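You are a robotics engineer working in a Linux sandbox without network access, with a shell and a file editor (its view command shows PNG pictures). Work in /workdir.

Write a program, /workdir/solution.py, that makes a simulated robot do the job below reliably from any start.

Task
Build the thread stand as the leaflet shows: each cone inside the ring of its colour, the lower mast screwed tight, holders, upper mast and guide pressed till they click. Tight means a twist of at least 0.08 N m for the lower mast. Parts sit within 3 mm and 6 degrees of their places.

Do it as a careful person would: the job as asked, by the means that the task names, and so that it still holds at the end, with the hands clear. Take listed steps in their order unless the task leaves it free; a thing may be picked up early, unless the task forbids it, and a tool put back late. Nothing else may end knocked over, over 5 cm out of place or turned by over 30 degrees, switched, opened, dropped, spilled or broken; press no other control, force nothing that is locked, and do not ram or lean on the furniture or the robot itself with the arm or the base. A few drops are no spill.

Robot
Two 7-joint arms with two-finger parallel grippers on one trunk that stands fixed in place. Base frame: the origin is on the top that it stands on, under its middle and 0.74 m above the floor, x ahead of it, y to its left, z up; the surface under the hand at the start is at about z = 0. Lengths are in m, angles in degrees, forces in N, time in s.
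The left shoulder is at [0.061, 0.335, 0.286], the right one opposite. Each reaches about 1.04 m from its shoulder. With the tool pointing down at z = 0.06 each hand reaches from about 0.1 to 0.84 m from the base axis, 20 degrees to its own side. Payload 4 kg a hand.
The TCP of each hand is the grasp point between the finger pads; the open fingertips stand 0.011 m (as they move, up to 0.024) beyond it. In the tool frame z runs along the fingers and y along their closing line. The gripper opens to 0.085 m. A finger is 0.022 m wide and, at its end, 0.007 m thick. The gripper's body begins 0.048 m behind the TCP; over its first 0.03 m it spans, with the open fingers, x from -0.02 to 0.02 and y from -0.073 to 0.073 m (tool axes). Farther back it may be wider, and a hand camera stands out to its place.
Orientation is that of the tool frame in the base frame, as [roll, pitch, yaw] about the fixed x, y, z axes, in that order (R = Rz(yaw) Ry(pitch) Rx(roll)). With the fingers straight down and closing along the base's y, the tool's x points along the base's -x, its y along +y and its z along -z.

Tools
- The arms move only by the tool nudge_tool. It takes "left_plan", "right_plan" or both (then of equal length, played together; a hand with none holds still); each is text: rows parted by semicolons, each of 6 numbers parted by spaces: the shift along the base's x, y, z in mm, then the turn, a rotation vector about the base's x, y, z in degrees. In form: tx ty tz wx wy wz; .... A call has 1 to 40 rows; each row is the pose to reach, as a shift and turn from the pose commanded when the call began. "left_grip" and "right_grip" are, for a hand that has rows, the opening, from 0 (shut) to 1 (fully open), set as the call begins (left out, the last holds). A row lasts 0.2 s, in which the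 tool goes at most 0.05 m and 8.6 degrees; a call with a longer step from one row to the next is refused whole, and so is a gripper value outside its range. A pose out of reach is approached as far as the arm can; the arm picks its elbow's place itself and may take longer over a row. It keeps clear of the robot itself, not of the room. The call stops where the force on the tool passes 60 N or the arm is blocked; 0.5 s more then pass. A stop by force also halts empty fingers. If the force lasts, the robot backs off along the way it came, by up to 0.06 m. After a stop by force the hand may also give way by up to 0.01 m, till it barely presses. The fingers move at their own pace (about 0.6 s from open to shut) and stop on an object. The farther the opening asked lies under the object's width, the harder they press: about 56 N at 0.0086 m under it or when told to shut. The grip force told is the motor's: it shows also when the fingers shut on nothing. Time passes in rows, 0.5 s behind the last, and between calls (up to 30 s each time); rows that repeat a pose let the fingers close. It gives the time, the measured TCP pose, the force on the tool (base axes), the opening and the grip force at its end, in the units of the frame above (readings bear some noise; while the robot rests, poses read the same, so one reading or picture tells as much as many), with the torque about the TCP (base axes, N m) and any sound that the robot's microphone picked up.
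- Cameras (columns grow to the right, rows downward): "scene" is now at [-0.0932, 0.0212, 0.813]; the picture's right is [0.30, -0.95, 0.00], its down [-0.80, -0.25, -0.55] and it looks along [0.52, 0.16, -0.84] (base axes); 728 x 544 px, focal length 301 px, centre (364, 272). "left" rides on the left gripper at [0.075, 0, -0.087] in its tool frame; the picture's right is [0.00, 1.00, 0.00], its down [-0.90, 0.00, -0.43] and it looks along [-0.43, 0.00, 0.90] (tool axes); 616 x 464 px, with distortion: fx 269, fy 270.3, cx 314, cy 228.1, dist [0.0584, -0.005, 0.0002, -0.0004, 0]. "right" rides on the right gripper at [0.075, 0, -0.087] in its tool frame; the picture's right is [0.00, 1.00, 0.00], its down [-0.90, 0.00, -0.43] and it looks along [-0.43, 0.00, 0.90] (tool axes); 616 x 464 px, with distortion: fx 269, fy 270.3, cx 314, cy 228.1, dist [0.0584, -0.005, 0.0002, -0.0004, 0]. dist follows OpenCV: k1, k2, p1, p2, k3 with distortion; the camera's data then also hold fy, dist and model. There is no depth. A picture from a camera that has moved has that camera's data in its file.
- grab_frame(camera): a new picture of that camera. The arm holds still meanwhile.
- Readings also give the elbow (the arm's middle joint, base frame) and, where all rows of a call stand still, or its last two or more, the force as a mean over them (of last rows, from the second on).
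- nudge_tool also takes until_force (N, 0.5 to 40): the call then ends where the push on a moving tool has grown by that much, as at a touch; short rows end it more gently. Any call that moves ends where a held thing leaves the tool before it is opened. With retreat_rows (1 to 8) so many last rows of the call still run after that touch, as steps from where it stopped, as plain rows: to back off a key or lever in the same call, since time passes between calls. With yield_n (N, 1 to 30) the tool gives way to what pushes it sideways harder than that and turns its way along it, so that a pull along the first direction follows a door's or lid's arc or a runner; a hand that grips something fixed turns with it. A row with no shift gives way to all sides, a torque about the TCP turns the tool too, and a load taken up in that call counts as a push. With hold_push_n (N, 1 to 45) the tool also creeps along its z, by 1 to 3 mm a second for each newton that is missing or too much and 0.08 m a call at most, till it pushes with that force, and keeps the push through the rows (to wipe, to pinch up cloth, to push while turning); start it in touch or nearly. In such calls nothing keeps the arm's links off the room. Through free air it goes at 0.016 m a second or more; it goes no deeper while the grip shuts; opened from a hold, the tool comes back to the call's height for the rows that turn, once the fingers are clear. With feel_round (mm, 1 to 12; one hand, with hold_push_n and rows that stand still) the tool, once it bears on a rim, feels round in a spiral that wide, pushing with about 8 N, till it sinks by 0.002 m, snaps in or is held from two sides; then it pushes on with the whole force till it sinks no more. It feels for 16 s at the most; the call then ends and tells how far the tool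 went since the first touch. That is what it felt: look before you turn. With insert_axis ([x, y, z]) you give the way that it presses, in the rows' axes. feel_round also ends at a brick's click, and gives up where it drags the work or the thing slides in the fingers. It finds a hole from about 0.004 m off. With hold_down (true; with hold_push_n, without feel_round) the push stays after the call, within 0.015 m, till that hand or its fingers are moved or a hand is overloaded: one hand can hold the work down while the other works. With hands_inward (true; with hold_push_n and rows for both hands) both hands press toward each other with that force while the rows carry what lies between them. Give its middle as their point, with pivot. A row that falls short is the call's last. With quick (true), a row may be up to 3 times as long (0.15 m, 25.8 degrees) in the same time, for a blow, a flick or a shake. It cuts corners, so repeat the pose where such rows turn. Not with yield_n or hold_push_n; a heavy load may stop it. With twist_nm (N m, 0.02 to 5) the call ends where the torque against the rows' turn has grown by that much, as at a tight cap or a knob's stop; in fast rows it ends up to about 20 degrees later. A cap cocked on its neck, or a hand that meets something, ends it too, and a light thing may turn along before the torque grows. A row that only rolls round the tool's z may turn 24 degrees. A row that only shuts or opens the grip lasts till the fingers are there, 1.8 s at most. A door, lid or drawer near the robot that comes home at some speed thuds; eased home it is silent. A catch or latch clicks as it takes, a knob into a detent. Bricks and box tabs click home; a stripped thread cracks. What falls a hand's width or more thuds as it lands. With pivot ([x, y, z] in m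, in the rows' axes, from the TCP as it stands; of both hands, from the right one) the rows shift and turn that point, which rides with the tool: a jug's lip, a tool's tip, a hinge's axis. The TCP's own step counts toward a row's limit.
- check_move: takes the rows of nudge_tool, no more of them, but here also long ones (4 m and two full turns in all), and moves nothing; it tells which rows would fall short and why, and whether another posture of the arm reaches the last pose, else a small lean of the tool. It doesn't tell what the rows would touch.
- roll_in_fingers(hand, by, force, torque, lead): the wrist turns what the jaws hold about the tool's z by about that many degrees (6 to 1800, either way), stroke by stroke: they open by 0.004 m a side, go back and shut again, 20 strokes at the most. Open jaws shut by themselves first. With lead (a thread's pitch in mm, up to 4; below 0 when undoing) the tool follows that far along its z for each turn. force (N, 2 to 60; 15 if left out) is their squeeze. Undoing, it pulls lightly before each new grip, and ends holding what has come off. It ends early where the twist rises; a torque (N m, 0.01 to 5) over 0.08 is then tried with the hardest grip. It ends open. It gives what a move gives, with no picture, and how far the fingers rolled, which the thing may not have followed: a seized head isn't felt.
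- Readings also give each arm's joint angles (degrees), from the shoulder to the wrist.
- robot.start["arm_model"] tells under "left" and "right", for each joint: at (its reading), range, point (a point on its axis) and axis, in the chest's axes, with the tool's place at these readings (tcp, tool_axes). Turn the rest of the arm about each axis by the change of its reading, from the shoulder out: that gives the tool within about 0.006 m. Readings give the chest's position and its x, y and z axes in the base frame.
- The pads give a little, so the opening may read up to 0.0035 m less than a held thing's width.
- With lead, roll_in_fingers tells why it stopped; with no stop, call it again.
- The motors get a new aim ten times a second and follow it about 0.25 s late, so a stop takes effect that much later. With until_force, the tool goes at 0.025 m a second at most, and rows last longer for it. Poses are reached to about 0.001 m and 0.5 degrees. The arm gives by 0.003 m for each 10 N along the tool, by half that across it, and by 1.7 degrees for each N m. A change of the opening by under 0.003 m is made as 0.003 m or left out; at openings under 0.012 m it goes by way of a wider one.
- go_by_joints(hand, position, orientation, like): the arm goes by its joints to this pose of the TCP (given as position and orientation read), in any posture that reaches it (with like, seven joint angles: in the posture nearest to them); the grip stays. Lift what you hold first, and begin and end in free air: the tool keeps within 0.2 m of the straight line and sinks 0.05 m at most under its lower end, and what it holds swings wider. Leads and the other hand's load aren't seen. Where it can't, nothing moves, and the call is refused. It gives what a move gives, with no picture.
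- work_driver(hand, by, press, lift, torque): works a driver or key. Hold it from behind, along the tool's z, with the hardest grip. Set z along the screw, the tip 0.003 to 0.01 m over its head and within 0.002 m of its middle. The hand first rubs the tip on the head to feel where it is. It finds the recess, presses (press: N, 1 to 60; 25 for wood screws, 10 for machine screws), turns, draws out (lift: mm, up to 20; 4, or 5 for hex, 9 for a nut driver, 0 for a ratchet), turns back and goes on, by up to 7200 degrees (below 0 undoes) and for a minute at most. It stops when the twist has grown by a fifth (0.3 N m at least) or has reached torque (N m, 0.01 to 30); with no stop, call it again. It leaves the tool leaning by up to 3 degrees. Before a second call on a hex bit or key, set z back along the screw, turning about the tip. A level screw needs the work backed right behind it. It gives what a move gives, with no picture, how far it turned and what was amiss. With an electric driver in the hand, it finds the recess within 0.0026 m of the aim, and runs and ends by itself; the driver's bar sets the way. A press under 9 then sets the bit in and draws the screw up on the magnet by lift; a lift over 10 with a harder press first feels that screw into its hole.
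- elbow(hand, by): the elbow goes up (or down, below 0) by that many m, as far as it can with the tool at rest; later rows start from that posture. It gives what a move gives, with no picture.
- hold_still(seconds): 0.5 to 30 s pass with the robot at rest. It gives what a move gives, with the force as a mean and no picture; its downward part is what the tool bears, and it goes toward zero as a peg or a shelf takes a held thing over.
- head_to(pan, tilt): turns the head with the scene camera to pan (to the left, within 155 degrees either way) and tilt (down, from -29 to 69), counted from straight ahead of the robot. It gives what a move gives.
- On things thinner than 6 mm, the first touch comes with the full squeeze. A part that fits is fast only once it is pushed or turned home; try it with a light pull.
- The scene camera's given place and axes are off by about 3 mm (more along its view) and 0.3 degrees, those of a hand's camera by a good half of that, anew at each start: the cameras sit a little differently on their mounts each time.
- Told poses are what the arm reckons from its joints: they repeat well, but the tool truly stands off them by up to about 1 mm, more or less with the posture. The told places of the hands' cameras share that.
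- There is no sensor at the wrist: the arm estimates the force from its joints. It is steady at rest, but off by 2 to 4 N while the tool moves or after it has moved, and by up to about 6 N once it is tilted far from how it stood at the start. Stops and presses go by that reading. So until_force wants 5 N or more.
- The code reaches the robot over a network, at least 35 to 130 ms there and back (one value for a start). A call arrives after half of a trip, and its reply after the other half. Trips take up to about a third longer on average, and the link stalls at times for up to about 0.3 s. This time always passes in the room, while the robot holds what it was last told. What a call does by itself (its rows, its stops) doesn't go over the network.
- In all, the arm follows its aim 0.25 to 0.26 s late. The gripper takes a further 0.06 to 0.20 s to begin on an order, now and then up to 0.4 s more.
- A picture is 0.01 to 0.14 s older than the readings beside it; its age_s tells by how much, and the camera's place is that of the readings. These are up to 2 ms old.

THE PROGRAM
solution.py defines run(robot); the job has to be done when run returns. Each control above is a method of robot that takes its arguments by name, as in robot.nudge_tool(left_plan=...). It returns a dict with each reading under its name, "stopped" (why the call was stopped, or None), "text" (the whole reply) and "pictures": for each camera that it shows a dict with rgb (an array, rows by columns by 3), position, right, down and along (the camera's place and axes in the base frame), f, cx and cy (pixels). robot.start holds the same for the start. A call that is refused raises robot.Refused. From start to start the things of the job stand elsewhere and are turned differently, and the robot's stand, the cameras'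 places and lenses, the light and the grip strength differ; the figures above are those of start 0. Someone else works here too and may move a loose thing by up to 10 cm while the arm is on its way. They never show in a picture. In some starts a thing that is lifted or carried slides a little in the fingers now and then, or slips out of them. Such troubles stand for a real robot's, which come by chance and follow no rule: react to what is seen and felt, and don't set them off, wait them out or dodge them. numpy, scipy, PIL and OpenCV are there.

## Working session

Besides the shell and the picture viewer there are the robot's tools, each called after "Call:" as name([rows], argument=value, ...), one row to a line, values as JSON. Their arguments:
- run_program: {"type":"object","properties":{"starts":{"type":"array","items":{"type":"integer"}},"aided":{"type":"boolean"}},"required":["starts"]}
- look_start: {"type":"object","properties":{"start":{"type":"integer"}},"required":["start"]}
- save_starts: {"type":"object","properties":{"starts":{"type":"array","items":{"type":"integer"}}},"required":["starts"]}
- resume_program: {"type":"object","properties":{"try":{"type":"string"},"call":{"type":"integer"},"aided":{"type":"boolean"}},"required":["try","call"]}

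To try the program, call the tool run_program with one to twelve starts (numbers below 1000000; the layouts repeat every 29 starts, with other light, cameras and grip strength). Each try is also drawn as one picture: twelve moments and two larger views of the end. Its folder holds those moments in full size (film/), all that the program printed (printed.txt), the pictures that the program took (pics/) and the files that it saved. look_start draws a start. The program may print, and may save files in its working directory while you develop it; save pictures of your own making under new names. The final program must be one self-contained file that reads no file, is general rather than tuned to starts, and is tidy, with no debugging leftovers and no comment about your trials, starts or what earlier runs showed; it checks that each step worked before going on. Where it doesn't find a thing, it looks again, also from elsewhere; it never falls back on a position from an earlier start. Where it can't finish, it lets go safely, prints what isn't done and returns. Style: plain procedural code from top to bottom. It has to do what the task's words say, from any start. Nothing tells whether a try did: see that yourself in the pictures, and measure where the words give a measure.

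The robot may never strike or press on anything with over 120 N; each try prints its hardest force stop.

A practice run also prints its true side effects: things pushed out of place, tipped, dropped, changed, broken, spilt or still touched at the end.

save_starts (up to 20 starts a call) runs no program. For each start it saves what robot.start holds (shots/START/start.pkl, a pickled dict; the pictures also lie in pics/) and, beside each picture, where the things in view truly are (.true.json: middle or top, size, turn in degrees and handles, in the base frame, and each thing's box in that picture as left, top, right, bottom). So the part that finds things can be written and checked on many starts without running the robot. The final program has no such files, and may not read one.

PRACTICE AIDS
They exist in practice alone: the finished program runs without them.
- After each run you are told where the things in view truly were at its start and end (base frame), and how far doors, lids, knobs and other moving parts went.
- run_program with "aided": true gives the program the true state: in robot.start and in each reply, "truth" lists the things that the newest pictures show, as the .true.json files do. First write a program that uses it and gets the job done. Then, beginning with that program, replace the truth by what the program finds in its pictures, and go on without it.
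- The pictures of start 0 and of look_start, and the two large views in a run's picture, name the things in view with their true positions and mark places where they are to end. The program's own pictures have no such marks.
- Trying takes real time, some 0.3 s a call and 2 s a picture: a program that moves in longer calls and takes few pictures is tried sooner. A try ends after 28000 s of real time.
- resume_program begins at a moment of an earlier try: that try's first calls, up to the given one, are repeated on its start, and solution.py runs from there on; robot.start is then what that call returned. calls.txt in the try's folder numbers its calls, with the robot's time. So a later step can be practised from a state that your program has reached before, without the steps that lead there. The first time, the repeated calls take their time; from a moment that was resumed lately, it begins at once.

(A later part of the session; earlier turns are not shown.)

```bash
cd /workdir; cat src/e_grasp.py src/f_survey.py
```

```text
# ---------------------------------------------------------------- choosing grips

# Height on the part where the pads' middle line meets its axis, that point's distance from
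# the fingertips, and the part's width there.
GRIP = {"cup": (0.0075, 0.0055, 0.057), "holder": (0.026, 0.010, 0.036), "cone": (0.078, 0.008, 0.039),
        "lower": (0.072, 0.012, 0.015), "upper": (0.062, 0.012, 0.015), "guide": (0.019, 0.007, 0.025)}
LYING_GRIP = {"lower": (0.050, 0.010, 0.015), "upper": (0.040, 0.009, 0.015), "cone": (0.050, 0.012, 0.044),
              "holder": (0.020, 0.010, 0.037)}
FIT_LEANS = (0, -5, 5, -9, 9)
MOVE_LEANS = (0, -10, 10, -20, 20, -30, 30, -40, 40)
RAISE_LEANS = (-45, 45, -35, 35, -55, 55, -27, 27)
# For a lying part in a tight spot: the pads' shift along it, and the tilt of the closing line.
VARIANTS = [(shift, tilt) for tilt in (0, 8, -8, 15, -15) for shift in (0.0, -0.016, 0.014, 0.026)]
# How much wider than a part the jaws open, and the room to spare that is plenty.
PLAY, ENOUGH = 0.013, 0.006


def upright(thing):
    return thing["axis"][2] > 0.9


def grip_of(thing):
    return (GRIP if upright(thing) else LYING_GRIP)[thing["kind"]]


def pad_reach(thing, lean):
    """How far beyond the TCP the part's axis is to pass the pads."""
    _, depth, width = grip_of(thing)
    return fingertip(width) - depth - 0.006 * abs(np.sin(np.radians(lean)))


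def grip_poses(thing, yaws, lean, shift=0.0, tilt=0.0):
    """Poses that take the thing between the pads, with the fingertips off the table."""
    height, _, width = grip_of(thing)
    q = np.zeros((len(yaws), 6))
    q[:, 3], q[:, 4], q[:, 5] = yaws, lean, tilt
    q[:, :3] = thing["foot"] + (height + shift) * thing["axis"] - pad_reach(thing, lean) * frame(q)[..., 2]
    floor = 0.010 if thing["kind"] == "guide" else 0.0018
    q[:, 2] = np.maximum(q[:, 2], floor + abs(frame(q)[:, 2]) @ [0.011, (width + PLAY) / 2 + 0.005, fingertip(width)])
    return q


def grip_yaws(thing):
    """The hand's yaws for a grip, in groups that each hold the thing alike."""
    if thing["axis"][2] < np.cos(np.radians(4)):
        return [bearing(thing["axis"]) + np.array([turn]) for turn in (0, 180)]
    if thing["kind"] == "guide":
        return [thing["yaw"] + turn + np.arange(0, 360, 120) for turn in (0, 60, 30, 90)]
    if thing["kind"] == "holder":
        return [thing["yaw"] + np.arange(0, 360, 60)]
    return [np.arange(0, 360, 10)]


def in_hand(thing, p, axes):
    """The thing's place in the frame of a tool at p."""
    mark = heading(thing["yaw"]) if upright(thing) else unit(np.cross(UP, thing["axis"]))
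    return {"kind": thing["kind"], "foot": axes.T @ (thing["foot"] - p) * [1, 0, 1], "axis": unit(axes.T @ thing["axis"] * [1, 0, 1]),
            "mark": axes.T @ mark, "width": grip_of(thing)[2]}


def load_balls(held):
    """A held thing as balls in the tool frame."""
    kind, balls = held["kind"], []
    side = np.cross(held["axis"], held["mark"])
    if kind == "cup":
        balls = [(*(held["foot"] + 0.006 * held["axis"] + 0.022 * (np.cos(a) * held["mark"] + np.sin(a) * side)), 0.007)
                 for a in np.radians(np.arange(0, 360, 30))]
    else:
        for height in np.arange(0.004, length_of(kind), 0.012):
            radius = radius_at(kind, height)
            balls.append((*(held["foot"] + max(height, 0.7 * radius) * held["axis"]), radius))
    if kind == "guide":
        balls += [(*(held["foot"] + ARM_HEIGHT * held["axis"] + r * (np.cos(a) * held["mark"] + np.sin(a) * side)), 0.007)
                  for a in np.radians([0, 120, 240]) for r in (0.03, 0.045, 0.06)]
    return np.array([(*ball, 0.002) for ball in balls])


def set_poses(held, goal, yaws=None):
    """Poses that bring the held thing to the goal; the hand's yaw is free where the thing's is."""
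    slope = np.degrees(np.arctan2(-held["axis"][0], -held["axis"][2]))
    if upright(goal):
        lean = slope
        if goal["kind"] == "guide" and "entry" in goal:
            yaws = goal["yaw"] - bearing(frame([0, 0, 0, 0, lean, 0]) @ held["mark"]) + np.arange(0, 360, 120)
        elif yaws is None:
            yaws = np.arange(0, 360, 10)
    else:
        tilt = np.degrees(np.arccos(goal["axis"][2]))
        lean = min(slope + tilt, slope - tilt, key=lambda a: abs(wrap(a)))
        yaws = [bearing(goal["axis"]) - bearing(frame([0, 0, 0, 0, lean, 0]) @ held["axis"])]
    q = np.zeros((len(yaws), 6))
    q[:, 3], q[:, 4] = yaws, wrap(lean)
    q[:, :3] = goal["foot"] - frame(q) @ held["foot"]
    return q


def way_out(q, lift=0.02, back=0.045):
    """Poses from a grip out into free air: up, then back along the fingers."""
    way = np.stack([raised(q, h) for h in (0, lift / 2, lift, lift, lift)])
    way[3, ..., :3] -= back / 2 * frame(q)[..., 2]
    way[4, ..., :3] -= back * frame(q)[..., 2]
    return way


def way_off(q, goal):
    """Poses from the goal up to where the thing is clear of its seat, or the hand of the thing."""
    return way_out(q, goal["entry"] + 0.02, 0.0) if "entry" in goal else way_out(q, 0.03, 0.04)


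def rated(hand, way, width, skip, load):
    """The poses that begin these ways, the best first, and what each is worth."""
    room = np.minimum(0.002 * roll_spare(hand, way).min(0), 0.002 * posture(hand, way)[3].min(0))
    least = -0.001 if S["held"] else 0.0
    for part, opened, carried in ((way, width + PLAY, None), (way[2:], width, load), (way[:1], width, None)):
        good = room > least
        if good.any():
            room[good] = np.minimum(room[good], slack(hand, part[:, good], opened, skip, carried).min(0))
    for shunned_hand, q in S["shunned"]:
        near = (np.linalg.norm(way[0, :, :3] - q[:3], axis=1) < 0.012) & (abs(wrap(way[0, :, 3] - q[3])) < 8)
        room[near & (shunned_hand == hand) & (abs(way[0, :, 4:] - q[4:]).max(1) < 4)] = -1
    worth = np.minimum(room, ENOUGH) + 0.05 * np.minimum(room, 0.03) - 4e-6 * abs(posture(hand, way[0])[2])
    order = [k for k in np.argsort(-worth) if room[k] > least]
    return way[0][order], worth[order]


def pads_sit_well(thing, q):
    """Whether the shut pads meet a lying thing where it has the grip's width, and nowhere wider."""
    width = grip_of(thing)[2]
    pads = hand_balls(width)[:16]
    gaps = rod_gap(q[:3] + pads[:, :3] @ frame(q).T, rods_of(thing)) - pads[:, 3]
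    return -0.0025 < gaps.min() < 0.0015


def grips(thing, leans, skip, variants=VARIANTS[:1]):
    """The ways of holding a thing that leave room: (hand, held, poses, worth)."""
    found = []
    for hand, lean, yaws in itertools.product(HANDS, leans, grip_yaws(thing)):
        options = []
        for shift, tilt in VARIANTS[:1] if upright(thing) else variants:
            q = grip_poses(thing, yaws, lean, shift, tilt)
            if (shift or tilt) and not pads_sit_well(thing, q[0]):
                continue
            held = in_hand(thing, q[0, :3], frame(q[0]))
            poses, worth = rated(hand, way_out(q), held["width"], skip, load_balls(held))
            if len(poses):
                options.append((hand, held, poses, worth[0] - 6e-5 * abs(tilt) - 0.01 * abs(shift)))
                if worth[0] > ENOUGH - 0.001:
                    break
        found += sorted(options, key=lambda option: -option[3])[:1]
    return sorted(found, key=lambda option: -option[3])


def placings(hand, held, goal, skip):
    q = set_poses(held, goal)
    if abs(q[0, 4]) > (71 if S["held"] else 66):
        return [], []
    return rated(hand, way_off(q, goal), held["width"], [*skip, *goal.get("on", [])], load_balls(held))


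def best_move(options, goal, skip):
    """The best of these grips for taking the thing to the goal: (worth, hand, poses, goal), or None."""
    best = None
    for hand, held, poses, worth in options:
        lean_cost = (4e-4 if "entry" in goal else 1e-5) * abs(poses[0, 4])
        if best and worth - lean_cost < best[0] + 0.0003:
            continue
        worths = placings(hand, held, goal, skip)[1]
        if len(worths) and (not best or min(worth, worths[0]) - lean_cost > best[0]):
            best = (min(worth, worths[0]) - lean_cost, hand, poses, goal)
    return best


def free_spots(thing, margin):
    """Places on the bare table with room round them, the roomiest and handiest first."""
    x, y = np.meshgrid(np.arange(0.12, 0.66, 0.01), np.arange(-0.62, 0.62, 0.01))
    points = np.column_stack([x.ravel(), y.ravel(), 0.006 + 0 * x.ravel()])
    rods = [rod for other in S["things"] if other is not thing for rod in rods_of(other)]
    rods += fixed_rods()
    room = np.minimum(rod_gap(points, rods, 0.15), ground_gap(points))
    tall = np.minimum(rod_gap(points + 0.1 * UP, rods, 0.15), map_gap(points + 0.12 * UP))
    reach = np.min([abs(np.hypot(*(points - S["arm"][hand]["shoulder"])[:, :2].T) - 0.42) for hand in HANDS], 0)
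    worth = np.minimum(room, 0.06) + 0.5 * np.minimum(tall, 0.14) - 0.15 * reach
    worth -= 0.05 * np.linalg.norm(points - S["base"]["foot"], axis=1)
    worth[room < margin] = -1
    spots = []
    while worth.max() > -1 and len(spots) < 16:
        spots.append(points[worth.argmax()] * [1, 1, 0])
        worth[np.linalg.norm(points - spots[-1], axis=1) < 0.06] = -1
    return spots


def laid_down(thing, middle, direction):
    """The thing as it would lie on the table."""
    kind = thing["kind"]
    slope = {"lower": 0.047, "upper": 0.0, "cone": 0.09, "holder": 0.14}[kind]
    axis = unit(heading(direction) - slope * UP)
    return {**thing, "foot": (middle - 0.5 * length_of(kind) * axis) * [1, 1, 0] + radius_at(kind, 0.004) * UP, "axis": axis}


def room_for(thing):
    return 0.075 if thing["kind"] == "guide" else radius_at(thing["kind"], 0.004) + 0.015


def direct_move(thing, seat, skip=None):
    """The best move of a standing thing straight to its seat, or None."""
    skip, leans = skip or itself(thing), FIT_LEANS[:1] if thing["kind"] == "lower" else FIT_LEANS
    return best_move(grips(thing, leans, skip), seat, skip) if upright(thing) else None


def lying_places(thing):
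    """Ways in which the thing could lie on the table with room round it."""
    rods = [rod for other in S["things"] if other is not thing for rod in rods_of(other)]
    for spot, direction in itertools.product(free_spots(thing, 0.03), range(0, 360, 30)):
        lying = laid_down(thing, spot, direction)
        line = lying["foot"] + np.linspace(0, length_of(thing["kind"]), 6)[:, None] * lying["axis"]
        if min(rod_gap(line, rods).min(), ground_gap(line).min()) > radius_at(thing["kind"], 0.004) + 0.012:
            yield lying


def next_move(thing, seat):
    """The next move on a thing's way to its seat: straight there, or first to a better place on the table."""
    skip, choices = itself(thing), []

    def offer(move, *later):
        if move:
            choices.append((min(move[0], *later), *move[1:]))
        return bool(move) and choices[-1][0] > 0.004

    first_grips = grips(thing, MOVE_LEANS if upright(thing) else RAISE_LEANS, skip, VARIANTS)
    done, stands = offer(direct_move(thing, seat), 1), []
    for spot in [] if done else free_spots(thing, room_for(thing)):
        stand = {**thing, "foot": spot, "axis": UP}
        onward = direct_move(stand, seat, skip)
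        if onward:
            stands.append((stand, onward[0]))
            done = offer(best_move(first_grips, stand, skip), onward[0])
            if done:
                break
    first_grips = [] if done or upright(thing) else grips(thing, MOVE_LEANS, skip, VARIANTS)
    for lying in lying_places(thing) if first_grips else []:
        second_grips = grips(lying, RAISE_LEANS[:4], skip)
        move = second_grips and best_move(first_grips, lying, skip)
        for stand, worth in stands[:4] if move else []:
            onward = best_move(second_grips, stand, skip)
            if onward and (offer(move, onward[0], worth) or choices[-1][0] > first_grips[0][3] - 0.001):
                return max(choices, key=lambda choice: choice[0])
    return max(choices, key=lambda choice: choice[0], default=None)


def clearing_move(thing):
    """A move that takes a loose part out of the way of a good grip on this thing: (part, move), or None."""
    loose = [other for other in S["things"] if other is not thing and other["kind"] in GRIP and "entry" not in other and upright(other)]
    plans = []
    for hand, held, poses, worth in grips(thing, MOVE_LEANS, [thing] + loose, VARIANTS):
        hindering = [part for part in loose if slack(hand, way_out(poses[0]), held["width"] + PLAY,
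                                                     [thing] + [other for other in loose if other is not part]).min() < min(worth, 0.005) - 0.001]
        if hindering:
            plans.append((min(worth, ENOUGH) - 0.001 * len(hindering) - 0.0005 * (hindering[0]["kind"] == "upper"), hindering[0]))
    for worth, part in sorted(plans, key=lambda plan: -plan[0])[:6]:
        options = grips(part, MOVE_LEANS, [part])
        spots = [spot for spot in free_spots(part, room_for(part)) if np.linalg.norm(spot - middle_of(thing)) > 0.16]
        for spot in spots if options else []:
            stand = {**part, "foot": spot, "axis": UP}
            move = best_move(options, stand, [part])
            if move and move[0] > 0.002 and grips(stand, FIT_LEANS[:1], [part]):
                return part, (min(worth, move[0]), *move[1:])
    return None

# ---------------------------------------------------------------- looking about

CAMERA_AT = np.array([0.075, 0.0, -0.087])
CAMERA_VIEW = unit([-0.21, 0.0, 0.98])
HIGH_VIEWS, CLOSE_VIEWS = (0.33, 0.37), (0.14, 0.18, 0.23, 0.28, 0.33)
WORK_CENTRE = np.array([0.35, 0.0, 0.0])


def view_poses(hand, point, heights, facing=None):
    """Poses that have the point in the middle of the camera's free view, the best first."""
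    yaw, lean, height = (a.ravel() for a in np.meshgrid(np.arange(0.0, 360, 15), [-32.0, -22, -12, -2, 8, 18, 28], heights))
    q = np.column_stack([0 * yaw, 0 * yaw, height, yaw, lean, 0 * yaw])
    camera, sight = frame(q) @ CAMERA_AT, frame(q) @ CAMERA_VIEW
    q[:, :2] = (point - camera + sight * ((height + camera[:, 2] - point[2]) / sight[:, 2])[:, None])[:, :2]
    cost = abs(lean + 12) / 20 + abs(posture(hand, q)[2]) / 150 + 10 * (height - heights[0])
    if facing is not None:
        cost += abs(wrap(yaw - facing, 180)) / 40
    good = np.minimum(slack(hand, q, FULL_OPENING), 0.002 * roll_spare(hand, q)) > 0.012
    good &= np.sign(S["arm"][hand]["shoulder"][1]) * bearing(q[:, :3] - S["arm"][hand]["shoulder"]) > -90
    order = [k for k in np.argsort(cost) if good[k]]
    return q[order], cost[order]


def look_over(points, facings, heights):
    """Takes a picture over each point, with the hand that stands best for it."""
    plans = {hand: [] for hand in HANDS}
    for point, facing in zip(points, facings):
        options = {hand: view_poses(hand, point, heights, facing) for hand in HANDS}
        options = {hand: option for hand, option in options.items() if len(option[0])}
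        if options:
            hand = min(options, key=lambda h: options[h][1][0] + 0.5 * np.linalg.norm(point - S["arm"][h]["shoulder"]))
            plans[hand].append(options[hand][0])
    views = []
    for hand in sorted(HANDS, key=lambda h: S["parked"][h]):
        side = 1 if hand == "left" else -1
        for poses in sorted(plans[hand], key=lambda q: -side * bearing(q[0, :3] - S["arm"][hand]["shoulder"])):
            use(hand, poses[0, :3])
            if any(travel(hand, q, FULL_OPENING) for q in poses[:12:3]):
                views.append(snap(hand))
    return views



def look_round(centre, radius, count, heights=HIGH_VIEWS):
    angles = bearing(centre) + (np.arange(count) + 0.5) * 360 / count
    return look_over([centre + radius * heading(angle) for angle in angles], angles, heights)


def look_closely(things):
    """Takes two close pictures of each thing, from either side of it."""
    sides = [(middle_of(thing), bearing(middle_of(thing) if upright(thing) else thing["axis"]) + turn)
             for thing in things for turn in (90, -90)]
    return look_over([point + 0.055 * heading(side) for point, side in sides], [side for _, side in sides], CLOSE_VIEWS)


def strange_spots(centre):
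    """The nearest small patches of table that are neither bare nor known things."""
    labels, count = ndimage.label(S["ground"] < 0)
    patches = [np.argwhere(labels == k + 1) for k in range(count)]
    feet = [(GRID_LOW + CELL * np.r_[patch.mean(0), 0]) * [1, 1, 0] for patch in patches if 4 <= len(patch) <= 70]
    feet = sorted([foot for foot in feet if np.linalg.norm(foot - centre) < 0.55], key=lambda foot: np.linalg.norm(foot - centre))
    return [{"kind": "patch", "foot": foot, "axis": UP} for foot in feet[:2]]


def look_for_base():
    """Finds the base with the head's camera, turning the head if need be; returns the pictures."""
    pan, tilt = S["robot"].start["head pan, tilt"]
    views = []
    for turn in (0, 35, -35):
        if abs(S["reading"]["head pan, tilt"][0] - pan - turn) > 2:
            command("head_to", pan=pan + turn, tilt=tilt)
        views.append(snap("scene"))
        base = find_base(views, WORK_CENTRE, 0.6)
        if base:
            break
    else:
        views += look_round(WORK_CENTRE, 0.25, 6)
        base = find_base(views, WORK_CENTRE, 0.6)
    if not base:
        raise Trouble("the base is not to be seen")
    S["base"] = base
    return views


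def survey(steps):
    """Finds the base and the loose parts for these steps, and maps what else stands about."""
    wanted = [{"kind": "block"}] + [sort_of(*step) for step in steps]
    places = [k for kind, k in steps if kind == steps[0][0]]
    for hand in HANDS:
        park(hand)
    views = look_for_base()
    centre = S["base"]["foot"]
    views += look_over([centre], [bearing(centre)], HIGH_VIEWS) + look_round(centre, 0.33, 6)
    S["base"] = find_base(views, centre, 0.15) or S["base"]
    calibrate(views)
    inspected, rings = [], [(0.18, 5), (0.52, 10)]
    for _ in range(7):
        S["things"] = [S["base"]] + built_parts(S["base"])
        seated = [part_on_seat(sort_of(steps[0][0], j), k, views_on(seat_for(steps[0][0], k), views)[0][:3] or views[:1])
                  for k in places for j in (places if steps[0][0] == "cone" else [k])]
        found, doubts = find_things(views, wanted, centre, 0.6, seated)
        S["things"] += found
        map_room(views, anew=True)
        lacking = sum(thing["kind"] != "block" for thing in found) < len(steps)
        unsure = [thing for thing in found + doubts if thing["likeness"] < 0.5 or not upright(thing) or "place" in thing]
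        unsure = [thing for thing in unsure + (strange_spots(centre) if lacking else [])
                  if all(np.linalg.norm(middle_of(thing) - point) > 0.04 for point in inspected)]
        if unsure:
            inspected += [middle_of(thing) for thing in unsure]
            views += look_closely(unsure)
        elif rings and lacking:
            views += look_round(centre, *rings.pop(0))
        else:
            break


def locate(thing, views, reach=0.006, others=()):
    """Fits a known thing anew to fresh pictures; False if they don't bear it out."""
    others = [other for other in S["things"] if other is not thing and other["kind"] != "block"] + list(others)
    fitted = fit_on_table(thing, views, others, reach, 0.0001 if upright(thing) and "on" not in thing else 0.002)
    match, points = edge_match(fitted, views[-1], others)
    if match < 0.33 or points < 25:
        return False
    thing.update(fitted)
    return True


def locate_stand(view, others=()):
    """Fits the base anew to a picture and moves the parts on it along; False if it isn't seen."""
    base = S["base"]
    hiding = built_parts(base) + list(others)
    fitted = fit_on_table(base, [view], hiding, 0.004)
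    if edge_match(fitted, view, hiding)[0] < 0.45:
        fitted = find_base([view], base["foot"], 0.15)
    if fitted:
        base.update(fitted)
        for part in S["things"]:
            if "entry" in part:
                part.update(seat_of(base, part["kind"], part["place"]))
    return bool(fitted)


def check_unmoved(views, skip=()):
    """Raises Trouble if a picture shows bare table where a thing should be."""
    for thing in S["things"]:
        if thing["kind"] in ("base", "block", "lower") or "entry" in thing or any(thing is other for other in skip):
            continue
        if any(body_share(thing, view, view["bare"] * view["class"]["lit"]) > 0.55 and edge_match(thing, view)[0] < 0.25 for view in views):
            raise Trouble("the %s is no longer where it was" % thing["kind"])
```

```bash
cd /workdir; cat src/g_job.py; cat src/dev_log.py
```

```text
# ---------------------------------------------------------------- taking and carrying

# How far under a part's width the jaws are sent.
SQUEEZE = {"cup": 0.004, "holder": 0.01, "cone": 0.006, "lower": 0.01, "upper": 0.01, "guide": 0.01}


def as_turned(hand, q):
    """The pose with its yaw counted from the hand's present one."""
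    return np.r_[q[:3], pose_of(hand)[3] + wrap(q[3] - pose_of(hand)[3]), q[4:]]


def approach(hand, poses, way_of, width=None, skip=(), load=None):
    """Travels to the outer end of the way of the best pose that can be got to; returns that pose, or None."""
    for q in [*poses[:3], *poses[3::3]]:
        if travel(hand, way_of(q)[-1], width, skip, load, then=[q]):
            return as_turned(hand, q)
        S["shunned"].append((hand, q))
    return None


def regrip_pose(thing, was, q):
    """The grip q, planned for the thing as it was thought to be, on the thing as now known."""
    if upright(thing):
        yaws = q[3] + wrap(np.concatenate(grip_yaws(thing)) - q[3])
        return grip_poses(thing, [yaws[abs(yaws - q[3]).argmin()] if thing["kind"] in ("holder", "guide") else q[3]], q[4])[0]
    station = (q[:3] + pad_reach(was, q[4]) * frame(q)[:, 2] - was["foot"]) @ was["axis"]
    yaw = q[3] + wrap(bearing(thing["axis"]) - bearing(was["axis"]))
    return grip_poses(thing, [yaw], q[4], station - grip_of(thing)[0], q[5])[0]


def held_thing(p, axes):
    """The held thing as it stands with the tool at p."""
    held = S["held"]
    return {**held["thing"], "foot": p + axes @ held["foot"], "axis": axes @ held["axis"], "yaw": float(bearing(axes @ held["mark"]))}


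def check_hold(hand):
    held = S["held"]
    if opening(hand) < held["width"] - SQUEEZE[held["kind"]] + 0.0015:
        raise Trouble("the %s is not between the fingers" % held["kind"])


def see_hold(view):
    """Finds whether the held thing has slid down in the fingers."""
    (p, axes), down = view["tool"], freedoms_of((-UP, 0.001))
    expected = held_thing(p, axes)
    slid = refine(slide(expected, [view], down, np.arange(-2.0, 16)[:, None]), [view], down)
    if edge_match(slid, view)[0] > max(edge_match(expected, view)[0] + 0.15, 0.3) and expected["foot"][2] - slid["foot"][2] > 0.002:
        S["held"]["foot"] = axes.T @ (slid["foot"] - p) * [1, 0, 1]


def take(hand, thing, poses):
    """Grips a thing, and lifts it unless it is threaded on its seat. False if another grip is called for."""
    width = grip_of(thing)[2]
    use(hand, thing["foot"])
    q = approach(hand, poses, way_out, width + PLAY)
    if q is None:
        return False
    views, was, planned = [snap(hand)], dict(thing), q
    check_unmoved(views + [snap("scene")], skip=[thing])
    if not locate(thing, views, 0.008):
        raise Trouble("the %s is no longer where it was" % thing["kind"])
    for other in S["things"]:
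        if other is not thing and other["kind"] != "base" and "entry" not in other and np.linalg.norm(other["foot"] - q[:3]) < 0.13:
            locate(other, views, 0.004)
    q = regrip_pose(thing, was, planned)
    if slack(hand, way_out(q), width + PLAY, itself(thing)).min() < -0.0015:
        S["shunned"].append((hand, planned))
        return False
    reply = follow(hand, way_out(q)[[4, 2]], step=0.012)
    if not reply["stopped"]:
        views.append(snap(hand))
        if not locate(thing, views, 0.003):
            follow(hand, way_out(q)[[4]], step=0.012)
            raise Trouble("the %s is no longer where it was" % thing["kind"])
        q = regrip_pose(thing, was, planned)
        reply = follow(hand, way_out(q)[[2, 0]], step=0.004, until_force=8)
    if reply["stopped"] and pose_of(hand)[2] > q[2] + 0.002:
        follow(hand, way_out(q)[[2, 4]], step=0.012)
        S["shunned"].append((hand, q))
        raise Trouble("the fingers met something beside the %s" % thing["kind"])
    set_opening(hand, width - SQUEEZE[thing["kind"]])
    S["held"] = {**in_hand(thing, *measured(hand)), "hand": hand, "thing": thing}
    if abs(opening(hand) - width) > 0.0065 or opening(hand) < width - SQUEEZE[thing["kind"]] + 0.0015:
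        let_go(hand, way_out(q)[[2, 4]])
        S["shunned"].append((hand, q))
        raise Trouble("the fingers did not shut on the %s as they should" % thing["kind"])
    if not thing.get("threaded"):
        follow(hand, way_out(q, 0.07 if thing.pop("on", None) else 0.02)[[2, 4]], step=0.012)
        check_hold(hand)
        see_hold(snap(hand))
    return True


def let_go(hand, way):
    """Takes the load off the arm, opens the fingers and withdraws them along this way."""
    if abs(S["reading"][hand + "_force"][2]) > 5:
        follow(hand, [pose_of(hand)], step=0.004)
    set_opening(hand, max(opening(hand), S["held"]["width"]) + PLAY)
    S["held"] = None
    follow(hand, [as_turned(hand, q) for q in way], step=0.012)


def carry(hand, goal):
    """Brings the held thing over the goal; returns the pose that would put it there."""
    held = S["held"]
    poses = placings(hand, held, goal, [held["thing"]])[0]
    q = approach(hand, poses, lambda q: way_off(q, goal), None, [held["thing"]], load_balls(held))
    check_hold(hand)
    if q is None:
        raise Trouble("the %s hand finds no way to carry the %s" % (hand, held["kind"]))
    return q


def aim_at(hand, goal, q):
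    """The pose nearest to q that brings the held thing, as it now lies in the fingers, to the goal."""
    poses = set_poses(S["held"], goal, [q[3]])
    return as_turned(hand, poses[abs(wrap(poses[:, 3] - q[3])).argmin()])


def spot_is_bare(view, goal):
    """Whether the table is bare where the held thing is to stand, as far as that thing lets it be seen."""
    probes = middle_of(goal) * [1, 1, 0] + lattice(*[np.linspace(-0.03, 0.03, 7)] * 2, [0.0])
    sight = probes[:, None] + np.linspace(0, 1, 50)[:, None] * (view["position"] - probes)[:, None]
    rods = [rod for thing in S["things"] if thing is not S["held"]["thing"] for rod in rods_of(thing)]
    at = pixels(view, probes[rod_gap(sight, rods + rods_of(held_thing(*view["tool"]))).min(1) > 0.005]).T
    ground = view["open"] * (1 - view["class"]["table"] - view["class"]["mat"])
    return at.size == 0 or (sample(ground, *at) > 0.6).sum() < 8


def set_down(hand, goal):
    """Stands or lays the held thing on the table."""
    thing = S["held"]["thing"]
    q = carry(hand, goal)
    view = snap(hand)
    see_hold(view)
    if not spot_is_bare(view, goal):
        S["ground"][tuple(slice(max(n - 4, 0), n + 5) for n in ((goal["foot"] - GRID_LOW) / CELL).astype(int)[:2])] = 0
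        raise Trouble("something is where the %s was to go" % thing["kind"])
    q = aim_at(hand, goal, q)
    follow(hand, [*way_off(q, goal)[[4, 2]], raised(q, 0.014)], step=0.012)
    follow(hand, [raised(q, -0.006)], step=0.002, until_force=6)
    check_hold(hand)
    placed = held_thing(*measured(hand))
    thing.update(foot=np.r_[placed["foot"][:2], goal["foot"][2]], axis=goal["axis"], yaw=placed["yaw"])
    let_go(hand, way_off(pose_of(hand), goal)[[2, 4]])
    if not locate(thing, [snap(hand)]) and upright(thing) and abs(q[4]) < 20:
        raise Trouble("the %s does not stand where it was put" % thing["kind"])


def put_away(hand):
    """Frees the hand by setting its load on a bare spot."""
    held, here = S["held"], measured(hand)[0]
    thing = held["thing"]
    spots = sorted(free_spots(thing, room_for(thing))[:10], key=lambda spot: np.linalg.norm(spot - here))
    goals = [{**thing, "foot": spot, "axis": UP} for spot in spots]
    if thing["kind"] in LYING_GRIP:
        goals += [laid_down(thing, spot, direction) for spot in free_spots(thing, 0.06) for direction in range(0, 360, 45)]
    for goal in goals:
        if len(placings(hand, held, goal, [thing])[0]):
            return set_down(hand, goal)
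    raise Trouble("there is no room to put the %s down" % thing["kind"])


# ---------------------------------------------------------------- fitting parts to the stand

CLICKING = ("holder", "upper", "guide")


def sink(hand, q):
    """Lowers the hand toward q till it bears; returns how far above q it then stands."""
    follow(hand, [raised(q, -0.004)], step=0.003, until_force=8)
    return pose_of(hand)[2] - q[2]


def thread_on(hand, kind, k):
    """Lowers the held part onto its spindle or peg; returns the pose that has it at its seat."""
    seat = seat_for(kind, k)
    q = carry(hand, seat)
    for _ in range(4):
        view = snap(hand)
        see_hold(view)
        if not locate_stand(view, [held_thing(*view["tool"])]):
            raise Trouble("the base is no longer where it was")
        was, seat = seat, seat_for(kind, k)
        q = aim_at(hand, seat, q)
        room = slack(hand, way_off(q, seat), S["held"]["width"], [S["held"]["thing"], *seat["on"]]).min()
        if np.linalg.norm(seat["foot"] - was["foot"]) > 0.01 or room < -0.003:
            q = carry(hand, seat)
            continue
        if abs(q[4]) > (5 if kind == "lower" else 16):
            break
        follow(hand, [way_off(q, seat)[-1], raised(q, seat["entry"] + 0.014)], step=0.008)
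        above = sink(hand, q)
        check_hold(hand)
        if seat["entry"] - 0.004 < above < seat["entry"] + 0.005 or kind == "cone" and above > 0.004:
            stay(hand, hold_push_n=10, feel_round=4, insert_axis=[0, 0, -1])
            S["aim"][hand] = measured(hand)
            q[:2] = pose_of(hand)[:2]
            above = sink(hand, q)
            check_hold(hand)
        if above < (0.01 if kind == "cone" else seat["entry"] - 0.004):
            return np.r_[pose_of(hand)[:2], q[2:]]
        follow(hand, [way_off(q, seat)[-1]], step=0.008)
        check_hold(hand)
    raise Trouble("the %s does not go onto its seat" % kind)


def press(hand, q, clicks):
    """Presses down on the part that has its seat at q, harder and harder till it clicks."""
    follow(hand, [raised(q, -0.005)], step=0.003, until_force=35)
    aim, last = np.r_[q[:2], S["aim"][hand][0][2], q[3:]], False
    while not last and aim[2] > q[2] - 0.04 and S["reading"][hand + "_force"][2] < 53:
        last = S["sounds"].count("snap") >= clicks
        aim = raised(aim, -np.clip((56 - S["reading"][hand + "_force"][2]) / 3300, 0.001, 0.002 if last else 0.004))
        last |= bool(nudge(hand, [aim] * 3)["stopped"])
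    return S["sounds"].count("snap") >= clicks


def screw_tight(hand):
    """Turns the lower mast in till the twist rises to well over what counts as tight."""
    S["held"] = None
    for _ in range(8):
        reply = command("roll_in_fingers", hand, by=480, force=25, torque=0.15, lead=1.25)
        if "twist" in str(reply["stopped"]):
            return
    raise Trouble("the lower mast does not get tight")


def fit(hand, k):
    """Fits the held part to the stand and checks that it sits; if it does not, it counts as loose again."""
    thing = S["held"]["thing"]
    kind, S["sounds"], clicked = thing["kind"], "", False
    if thing.get("threaded"):
        q = raised(pose_of(hand), SEAT[kind][0] - thing["foot"][2])
    else:
        q = thread_on(hand, kind, k)
    if kind == "lower":
        screw_tight(hand)
        set_opening(hand, GRIP[kind][2] + PLAY)
        follow(hand, [raised(pose_of(hand), 0.06)], step=0.012)
    else:
        if kind in CLICKING:
            clicked = press(hand, q, 1 + (kind == "guide" and ("upper", 0) in S["unclicked"]))
        let_go(hand, [raised(pose_of(hand), 0.06)])
    S["things"] = [other for other in S["things"] if other is not thing]
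    view = snap(hand)
    locate_stand(view, [seat_of(S["base"], kind, k)])
    part = part_on_seat(sort_of(kind, k), k, [view])
    if part["likeness"] < 0.2:
        raise Trouble("the %s is not to be seen on its seat" % kind)
    if clicked:
        S["unclicked"] = [step for step in S["unclicked"] if step[0] == "holder" or kind != "guide"]
        count_built(kind, k)
    elif is_home(part) and (kind not in CLICKING or thing.get("threaded")):
        S["unclicked"] += [(kind, k)] * (kind in CLICKING)
        count_built(kind, k)
    else:
        S["things"].append(part)


def count_built(kind, k):
    S["built"].append((kind, k))
    S["things"].append(seat_of(S["base"], kind, k))


# ---------------------------------------------------------------- the job

STEPS = (("lower", 1), ("cup", 3), ("holder", 3), ("cone", 3), ("upper", 1), ("guide", 1))
MOST_MOVES, MOST_TROUBLES = 120, 7


def left_to_do():
    return [(kind, k) for kind, count in STEPS for k in range(count) if (kind, k) not in S["built"]]


def plan_next():
    """The best next move among the parts of the leaflet's present step: (thing, place, hand, poses, goal)."""
    kind = left_to_do()[0][0]
    pairs = [(thing, k) for step, k in left_to_do() for thing in S["things"]
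             if step == kind and "entry" not in thing and same_sort(thing, sort_of(kind, k))]
    if not pairs:
        raise Trouble("no %s is to be seen" % kind)
    for thing, k in pairs:
        for hand, _, poses, _ in grips(thing, FIT_LEANS[:1], itself(thing))[:1] if thing.get("threaded") else ():
            return thing, thing["place"], hand, poses, seat_for(kind, thing["place"])
    moves = [(direct_move(thing, seat_for(kind, k)), thing, k) for thing, k in pairs]
    moves = sorted([move for move in moves if move[0]], key=lambda move: -move[0][0])
    if moves and moves[0][0][0] > 0.003:
        return moves[0][1], moves[0][2], *moves[0][0][1:]
    thing, k = moves[0][1:] if moves else pairs[0]
    move = next_move(thing, seat_for(kind, k))
    if not move or move[0] < 0.002:
        clearing = clearing_move(thing)
        if clearing and (not move or clearing[1][0] > move[0] + 0.001):
            return clearing[0], k, *clearing[1][1:]
    if not move and not thing.get("looked round"):
        thing["looked round"] = True
        map_room(look_round(middle_of(thing), 0.2, 6) + look_closely([thing]), anew=False)
        return plan_next()
    if not move:
        raise Trouble("no grip leaves room to move the %s" % kind)
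    return thing, k, *move[1:]


def take_stock():
    """Looks at everything afresh, and counts as fitted what needs no more than to sit where it does."""
    survey(left_to_do())
    for part in [thing for thing in S["things"] if "on" in thing and not thing["threaded"] and is_home(thing)]:
        S["things"] = [other for other in S["things"] if other is not part]
        count_built(part["kind"], part["place"])


def make_next_move():
    thing, k, hand, poses, goal = plan_next()
    if not take(hand, thing, poses):
        return
    if "entry" in goal:
        fit(hand, k)
    else:
        set_down(hand, goal)


def free_hands():
    """After a mishap, puts down what is held, or opens the fingers that have lost it."""
    for _ in range(3):
        if not S["held"]:
            return
        hand = S["held"]["hand"]
        try:
            check_hold(hand)
        except Trouble:
            S["held"] = None
            return
        try:
            put_away(hand)
        except Trouble as trouble:
            print("Trouble:", trouble)


def run(robot):
    cv2.setNumThreads(1)
    S.clear()
    S.update({"robot": robot, "reading": dict(robot.start), "parked": dict.fromkeys(HANDS, False), "things": [], "built": [],
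              "held": None, "sounds": "", "shunned": [], "leaflets": [], "unclicked": [], "table colour": {},
              "mount": {camera: np.zeros(6) for camera in (*HANDS, "scene")}})
    S["aim"] = {hand: measured(hand) for hand in HANDS}
    S["room"] = np.broadcast_to(GRID_LOW[2] + CELL * np.arange(GRID_SHAPE[2]) - TALLEST, GRID_SHAPE).copy()
    read_arm_model(robot.start)
    troubles, surveyed = [], False
    for _ in range(MOST_MOVES):
        if not left_to_do() or troubles.count(len(S["built"])) >= MOST_TROUBLES:
            break
        try:
            if surveyed:
                make_next_move()
            else:
                take_stock()
                surveyed = True
        except (Trouble, robot.Refused) as trouble:
            print("Trouble:", trouble)
            troubles.append(len(S["built"]))
            surveyed = False
            free_hands()
    for hand in HANDS:
        try:
            park(hand)
        except (Trouble, robot.Refused) as trouble:
            print("Trouble:", trouble)
    if S["unclicked"]:
        print("Pressed down, but no click was heard:", S["unclicked"])
    print("Not done: %s" % left_to_do() if left_to_do() else "The stand is built.")

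import resource,time,traceback,pickle,builtins
_L=open('log.txt','w');_T={'truth':[]}
_NAMES={'cup':'cone cup','holder':'cone holder','lower':'lower mast','upper':'upper mast','guide':'thread guide','cone':'thread cone','base':'stand base','block':'peg block'}
def log(*a):
    _L.write('%4.0f #%d '%(S['reading']['time_s'],_T.get('n',0))+' '.join(str(x) for x in a)+'\n');_L.flush()
def print(*a):
    log('PRINT',*a);builtins.print('%.0f'%S['reading']['time_s'],*a)
def _mm(v,n=0): return '['+' '.join('%.*f'%(n,1000*x) for x in v)+']'
def _q(q): return _mm(q[:3])+'('+' '.join('%.0f'%x for x in q[3:])+')'
def _err(t):
    c=[x for x in _T['truth'] if (t.get('colour','')+' '+_NAMES[t['kind']]).strip() in x['name'] and 'size' in x]
    if not c: return '-'
    m=middle_of(t)
    if t['kind']=='guide': c=[{**x,'centre':np.array(x['centre'])-0.015*heading(x['yaw']-90)} for x in c]
    x=min(c,key=lambda x:np.linalg.norm(m-x['centre']));d=m-x['centre']
    yaw={'base':wrap(t['yaw']-x['yaw']+90),'guide':wrap(t['yaw']-x['yaw']+90,120),'holder':wrap(t['yaw']-x['yaw'],60)}.get(t['kind'])
    return 'e'+_mm(d[:2] if t['kind'] in('base','block') else d,1)+(' y%.0f'%yaw if yaw is not None else '')+(' tilt %.0f/%.0f'%(np.degrees(np.arccos(min(t['axis'][2],1))),x['tilt']) if x['tilt'] or t['axis'][2]<0.9997 else '')
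class _Robot:
    def __init__(s,r): s.r=r;s.start=r.start;s.Refused=r.Refused
    def __getattr__(s,name):
        def call(**k):
            try: rep=getattr(s.r,name)(**k)
            except s.Refused as e:
                log('REFUSED',name,str(e)[:200]);raise
            finally: _T['n']=_T.get('n',0)+1
            if name=='grab_frame': _T['truth']=rep.get('truth',[]);_T['pics']=_T.get('pics',-1)+1
            st=rep.get('stopped')
            if rep.get('heard') or st and 'force on the tool changed' not in st or name=='roll_in_fingers': log('   *',name,str(st)[:150],rep.get('heard') or '',rep.get('fingers rolled') or '')
            return rep
        return call
def _wrap(name,after,before=None):
    f=globals()[name]
    def g(*a,**k):
        b=before(*a,**k) if before else None
        t0=time.process_time();r=f(*a,**k);_T['cpu']=time.process_time()-t0
        try: after(r,b,*a,**k)
        except Exception: log('logfail',name,traceback.format_exc()[-200:])
        return r
    globals()[name]=g
def _survey(r,b,wanted):
    log('SURVEY cpu %.0f'%_T['cpu'],'MB',resource.getrusage(0).ru_maxrss//1024,len(S['things'])-1-len(S['built']),'of',len(wanted)+1,'leaflets',len(S['leaflets']),[(t['kind'],round(t['likeness'],2),_mm(t['foot']),'' if upright(t) else 'lying') for t in S['things'] if t.get('likeness',1)<0.55 or not upright(t)])
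    _T['w']=_T.get('w',0)+1
    pickle.dump({k:(S[k].astype(np.float16) if k=='room' else S[k]) for k in('things','room','ground','mount','leaflets','built')},open('world%d.pkl'%_T['w'],'wb'))
_wrap('survey',_survey)
_wrap('look_closely',lambda r,b,things:log('  close looks',[(t['kind'],round(t.get('likeness',0),2),_mm(t['foot'])) for t in things],len(r)))
_wrap('travel',lambda r,b,hand,*a,**k:(S['reading'][hand+'_joint angles'][5]<8 or abs(S['reading'][hand+'_joint angles'][4])>130) and log('  WRIST',hand,r,S['reading'][hand+'_joint angles'],_q(pose_of(hand))))
_wrap('plan_next',lambda r,b:log('PLAN',r[0]['kind'],r[1],r[2],_q(r[3][0]),'seat' if 'entry' in r[4] else _mm(r[4]['foot'])+('' if upright(r[4]) else 'lying'),'cpu %.0f'%_T['cpu'] if _T['cpu']>3 else ''))
def _loc(r,b,t,views,reach=0.006,*a,**k):
    if reach!=0.004: log('  locate',t['kind'],r,'%.2f'%edge_match(t,views[-1])[0],'d'+_mm(t['foot']-b,1),_err(t))
_wrap('locate',_loc,lambda t,*a,**k:t['foot'].copy())
def _hold(r,b,view):
    t=held_thing(*view['tool']);h=S['held']
    log('  hold %.2f'%edge_match(t,view)[0],'w%.1f'%(1000*opening(h['hand'])),'F%.0f'%S['reading'][h['hand']+'_finger_force'],'d'+_mm((h['foot']-b['foot'])[::2],1),'%.1f'%np.degrees(np.cross(b['axis'],h['axis'])[1]),_err(t))
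def _prehold(v):
    _T.setdefault('holds',[]).append({'pic':_T['pics'],'held':{k:(dict(x) if k=='thing' else x) for k,x in S['held'].items()},'tool':v['tool'],'width':opening(v['camera']),'mount':dict(S['mount']),'truth':_err(held_thing(*v['tool']))})
    _T['holds'][-1]['held']['thing'].pop('on',0)
    pickle.dump(_T['holds'],open('holds.pkl','wb'));return dict(S['held'])
_wrap('see_hold',_hold,_prehold)
_wrap('locate_stand',lambda r,b,view,others=():log('  stand',r,'%.2f'%edge_match(S['base'],view,built_parts(S['base'])+list(others))[0],'d'+_mm((S['base']['foot']-b[0])[:2],1),'%.1f'%wrap(S['base']['yaw']-b[1]),_err(S['base'])),lambda *a:(S['base']['foot'].copy(),S['base']['yaw']))
_wrap('sink',lambda r,b,hand,q:log('  sink %.1f'%(1000*r),'off',_mm((pose_of(hand)-q)[:2],1),'lean %.1f'%q[4]))
_wrap('press',lambda r,b,hand,q,*a,**k:log('  press %.1f'%(1000*(pose_of(hand)[2]-q[2])),S['sounds'],'F%.0f'%S['reading'][hand+'_force'][2]))
_wrap('part_on_seat',lambda r,b,sort,k,views:(len(views)==1 or r['likeness']>0.3) and log('  SEATED',r['kind'],k,'%.2f h%.1f t%.0f'%(r['likeness'],1000*(r['foot'][2]-SEAT[r['kind']][0]),np.degrees(np.arccos(min(1,r['axis'][2])))),is_home(r),'truth',_err(seat_of(S['base'],r['kind'],k))))
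_run=run
def run(robot):
    try: _run(_Robot(robot))
    except Exception:
        log('CRASH',traceback.format_exc());raise
```

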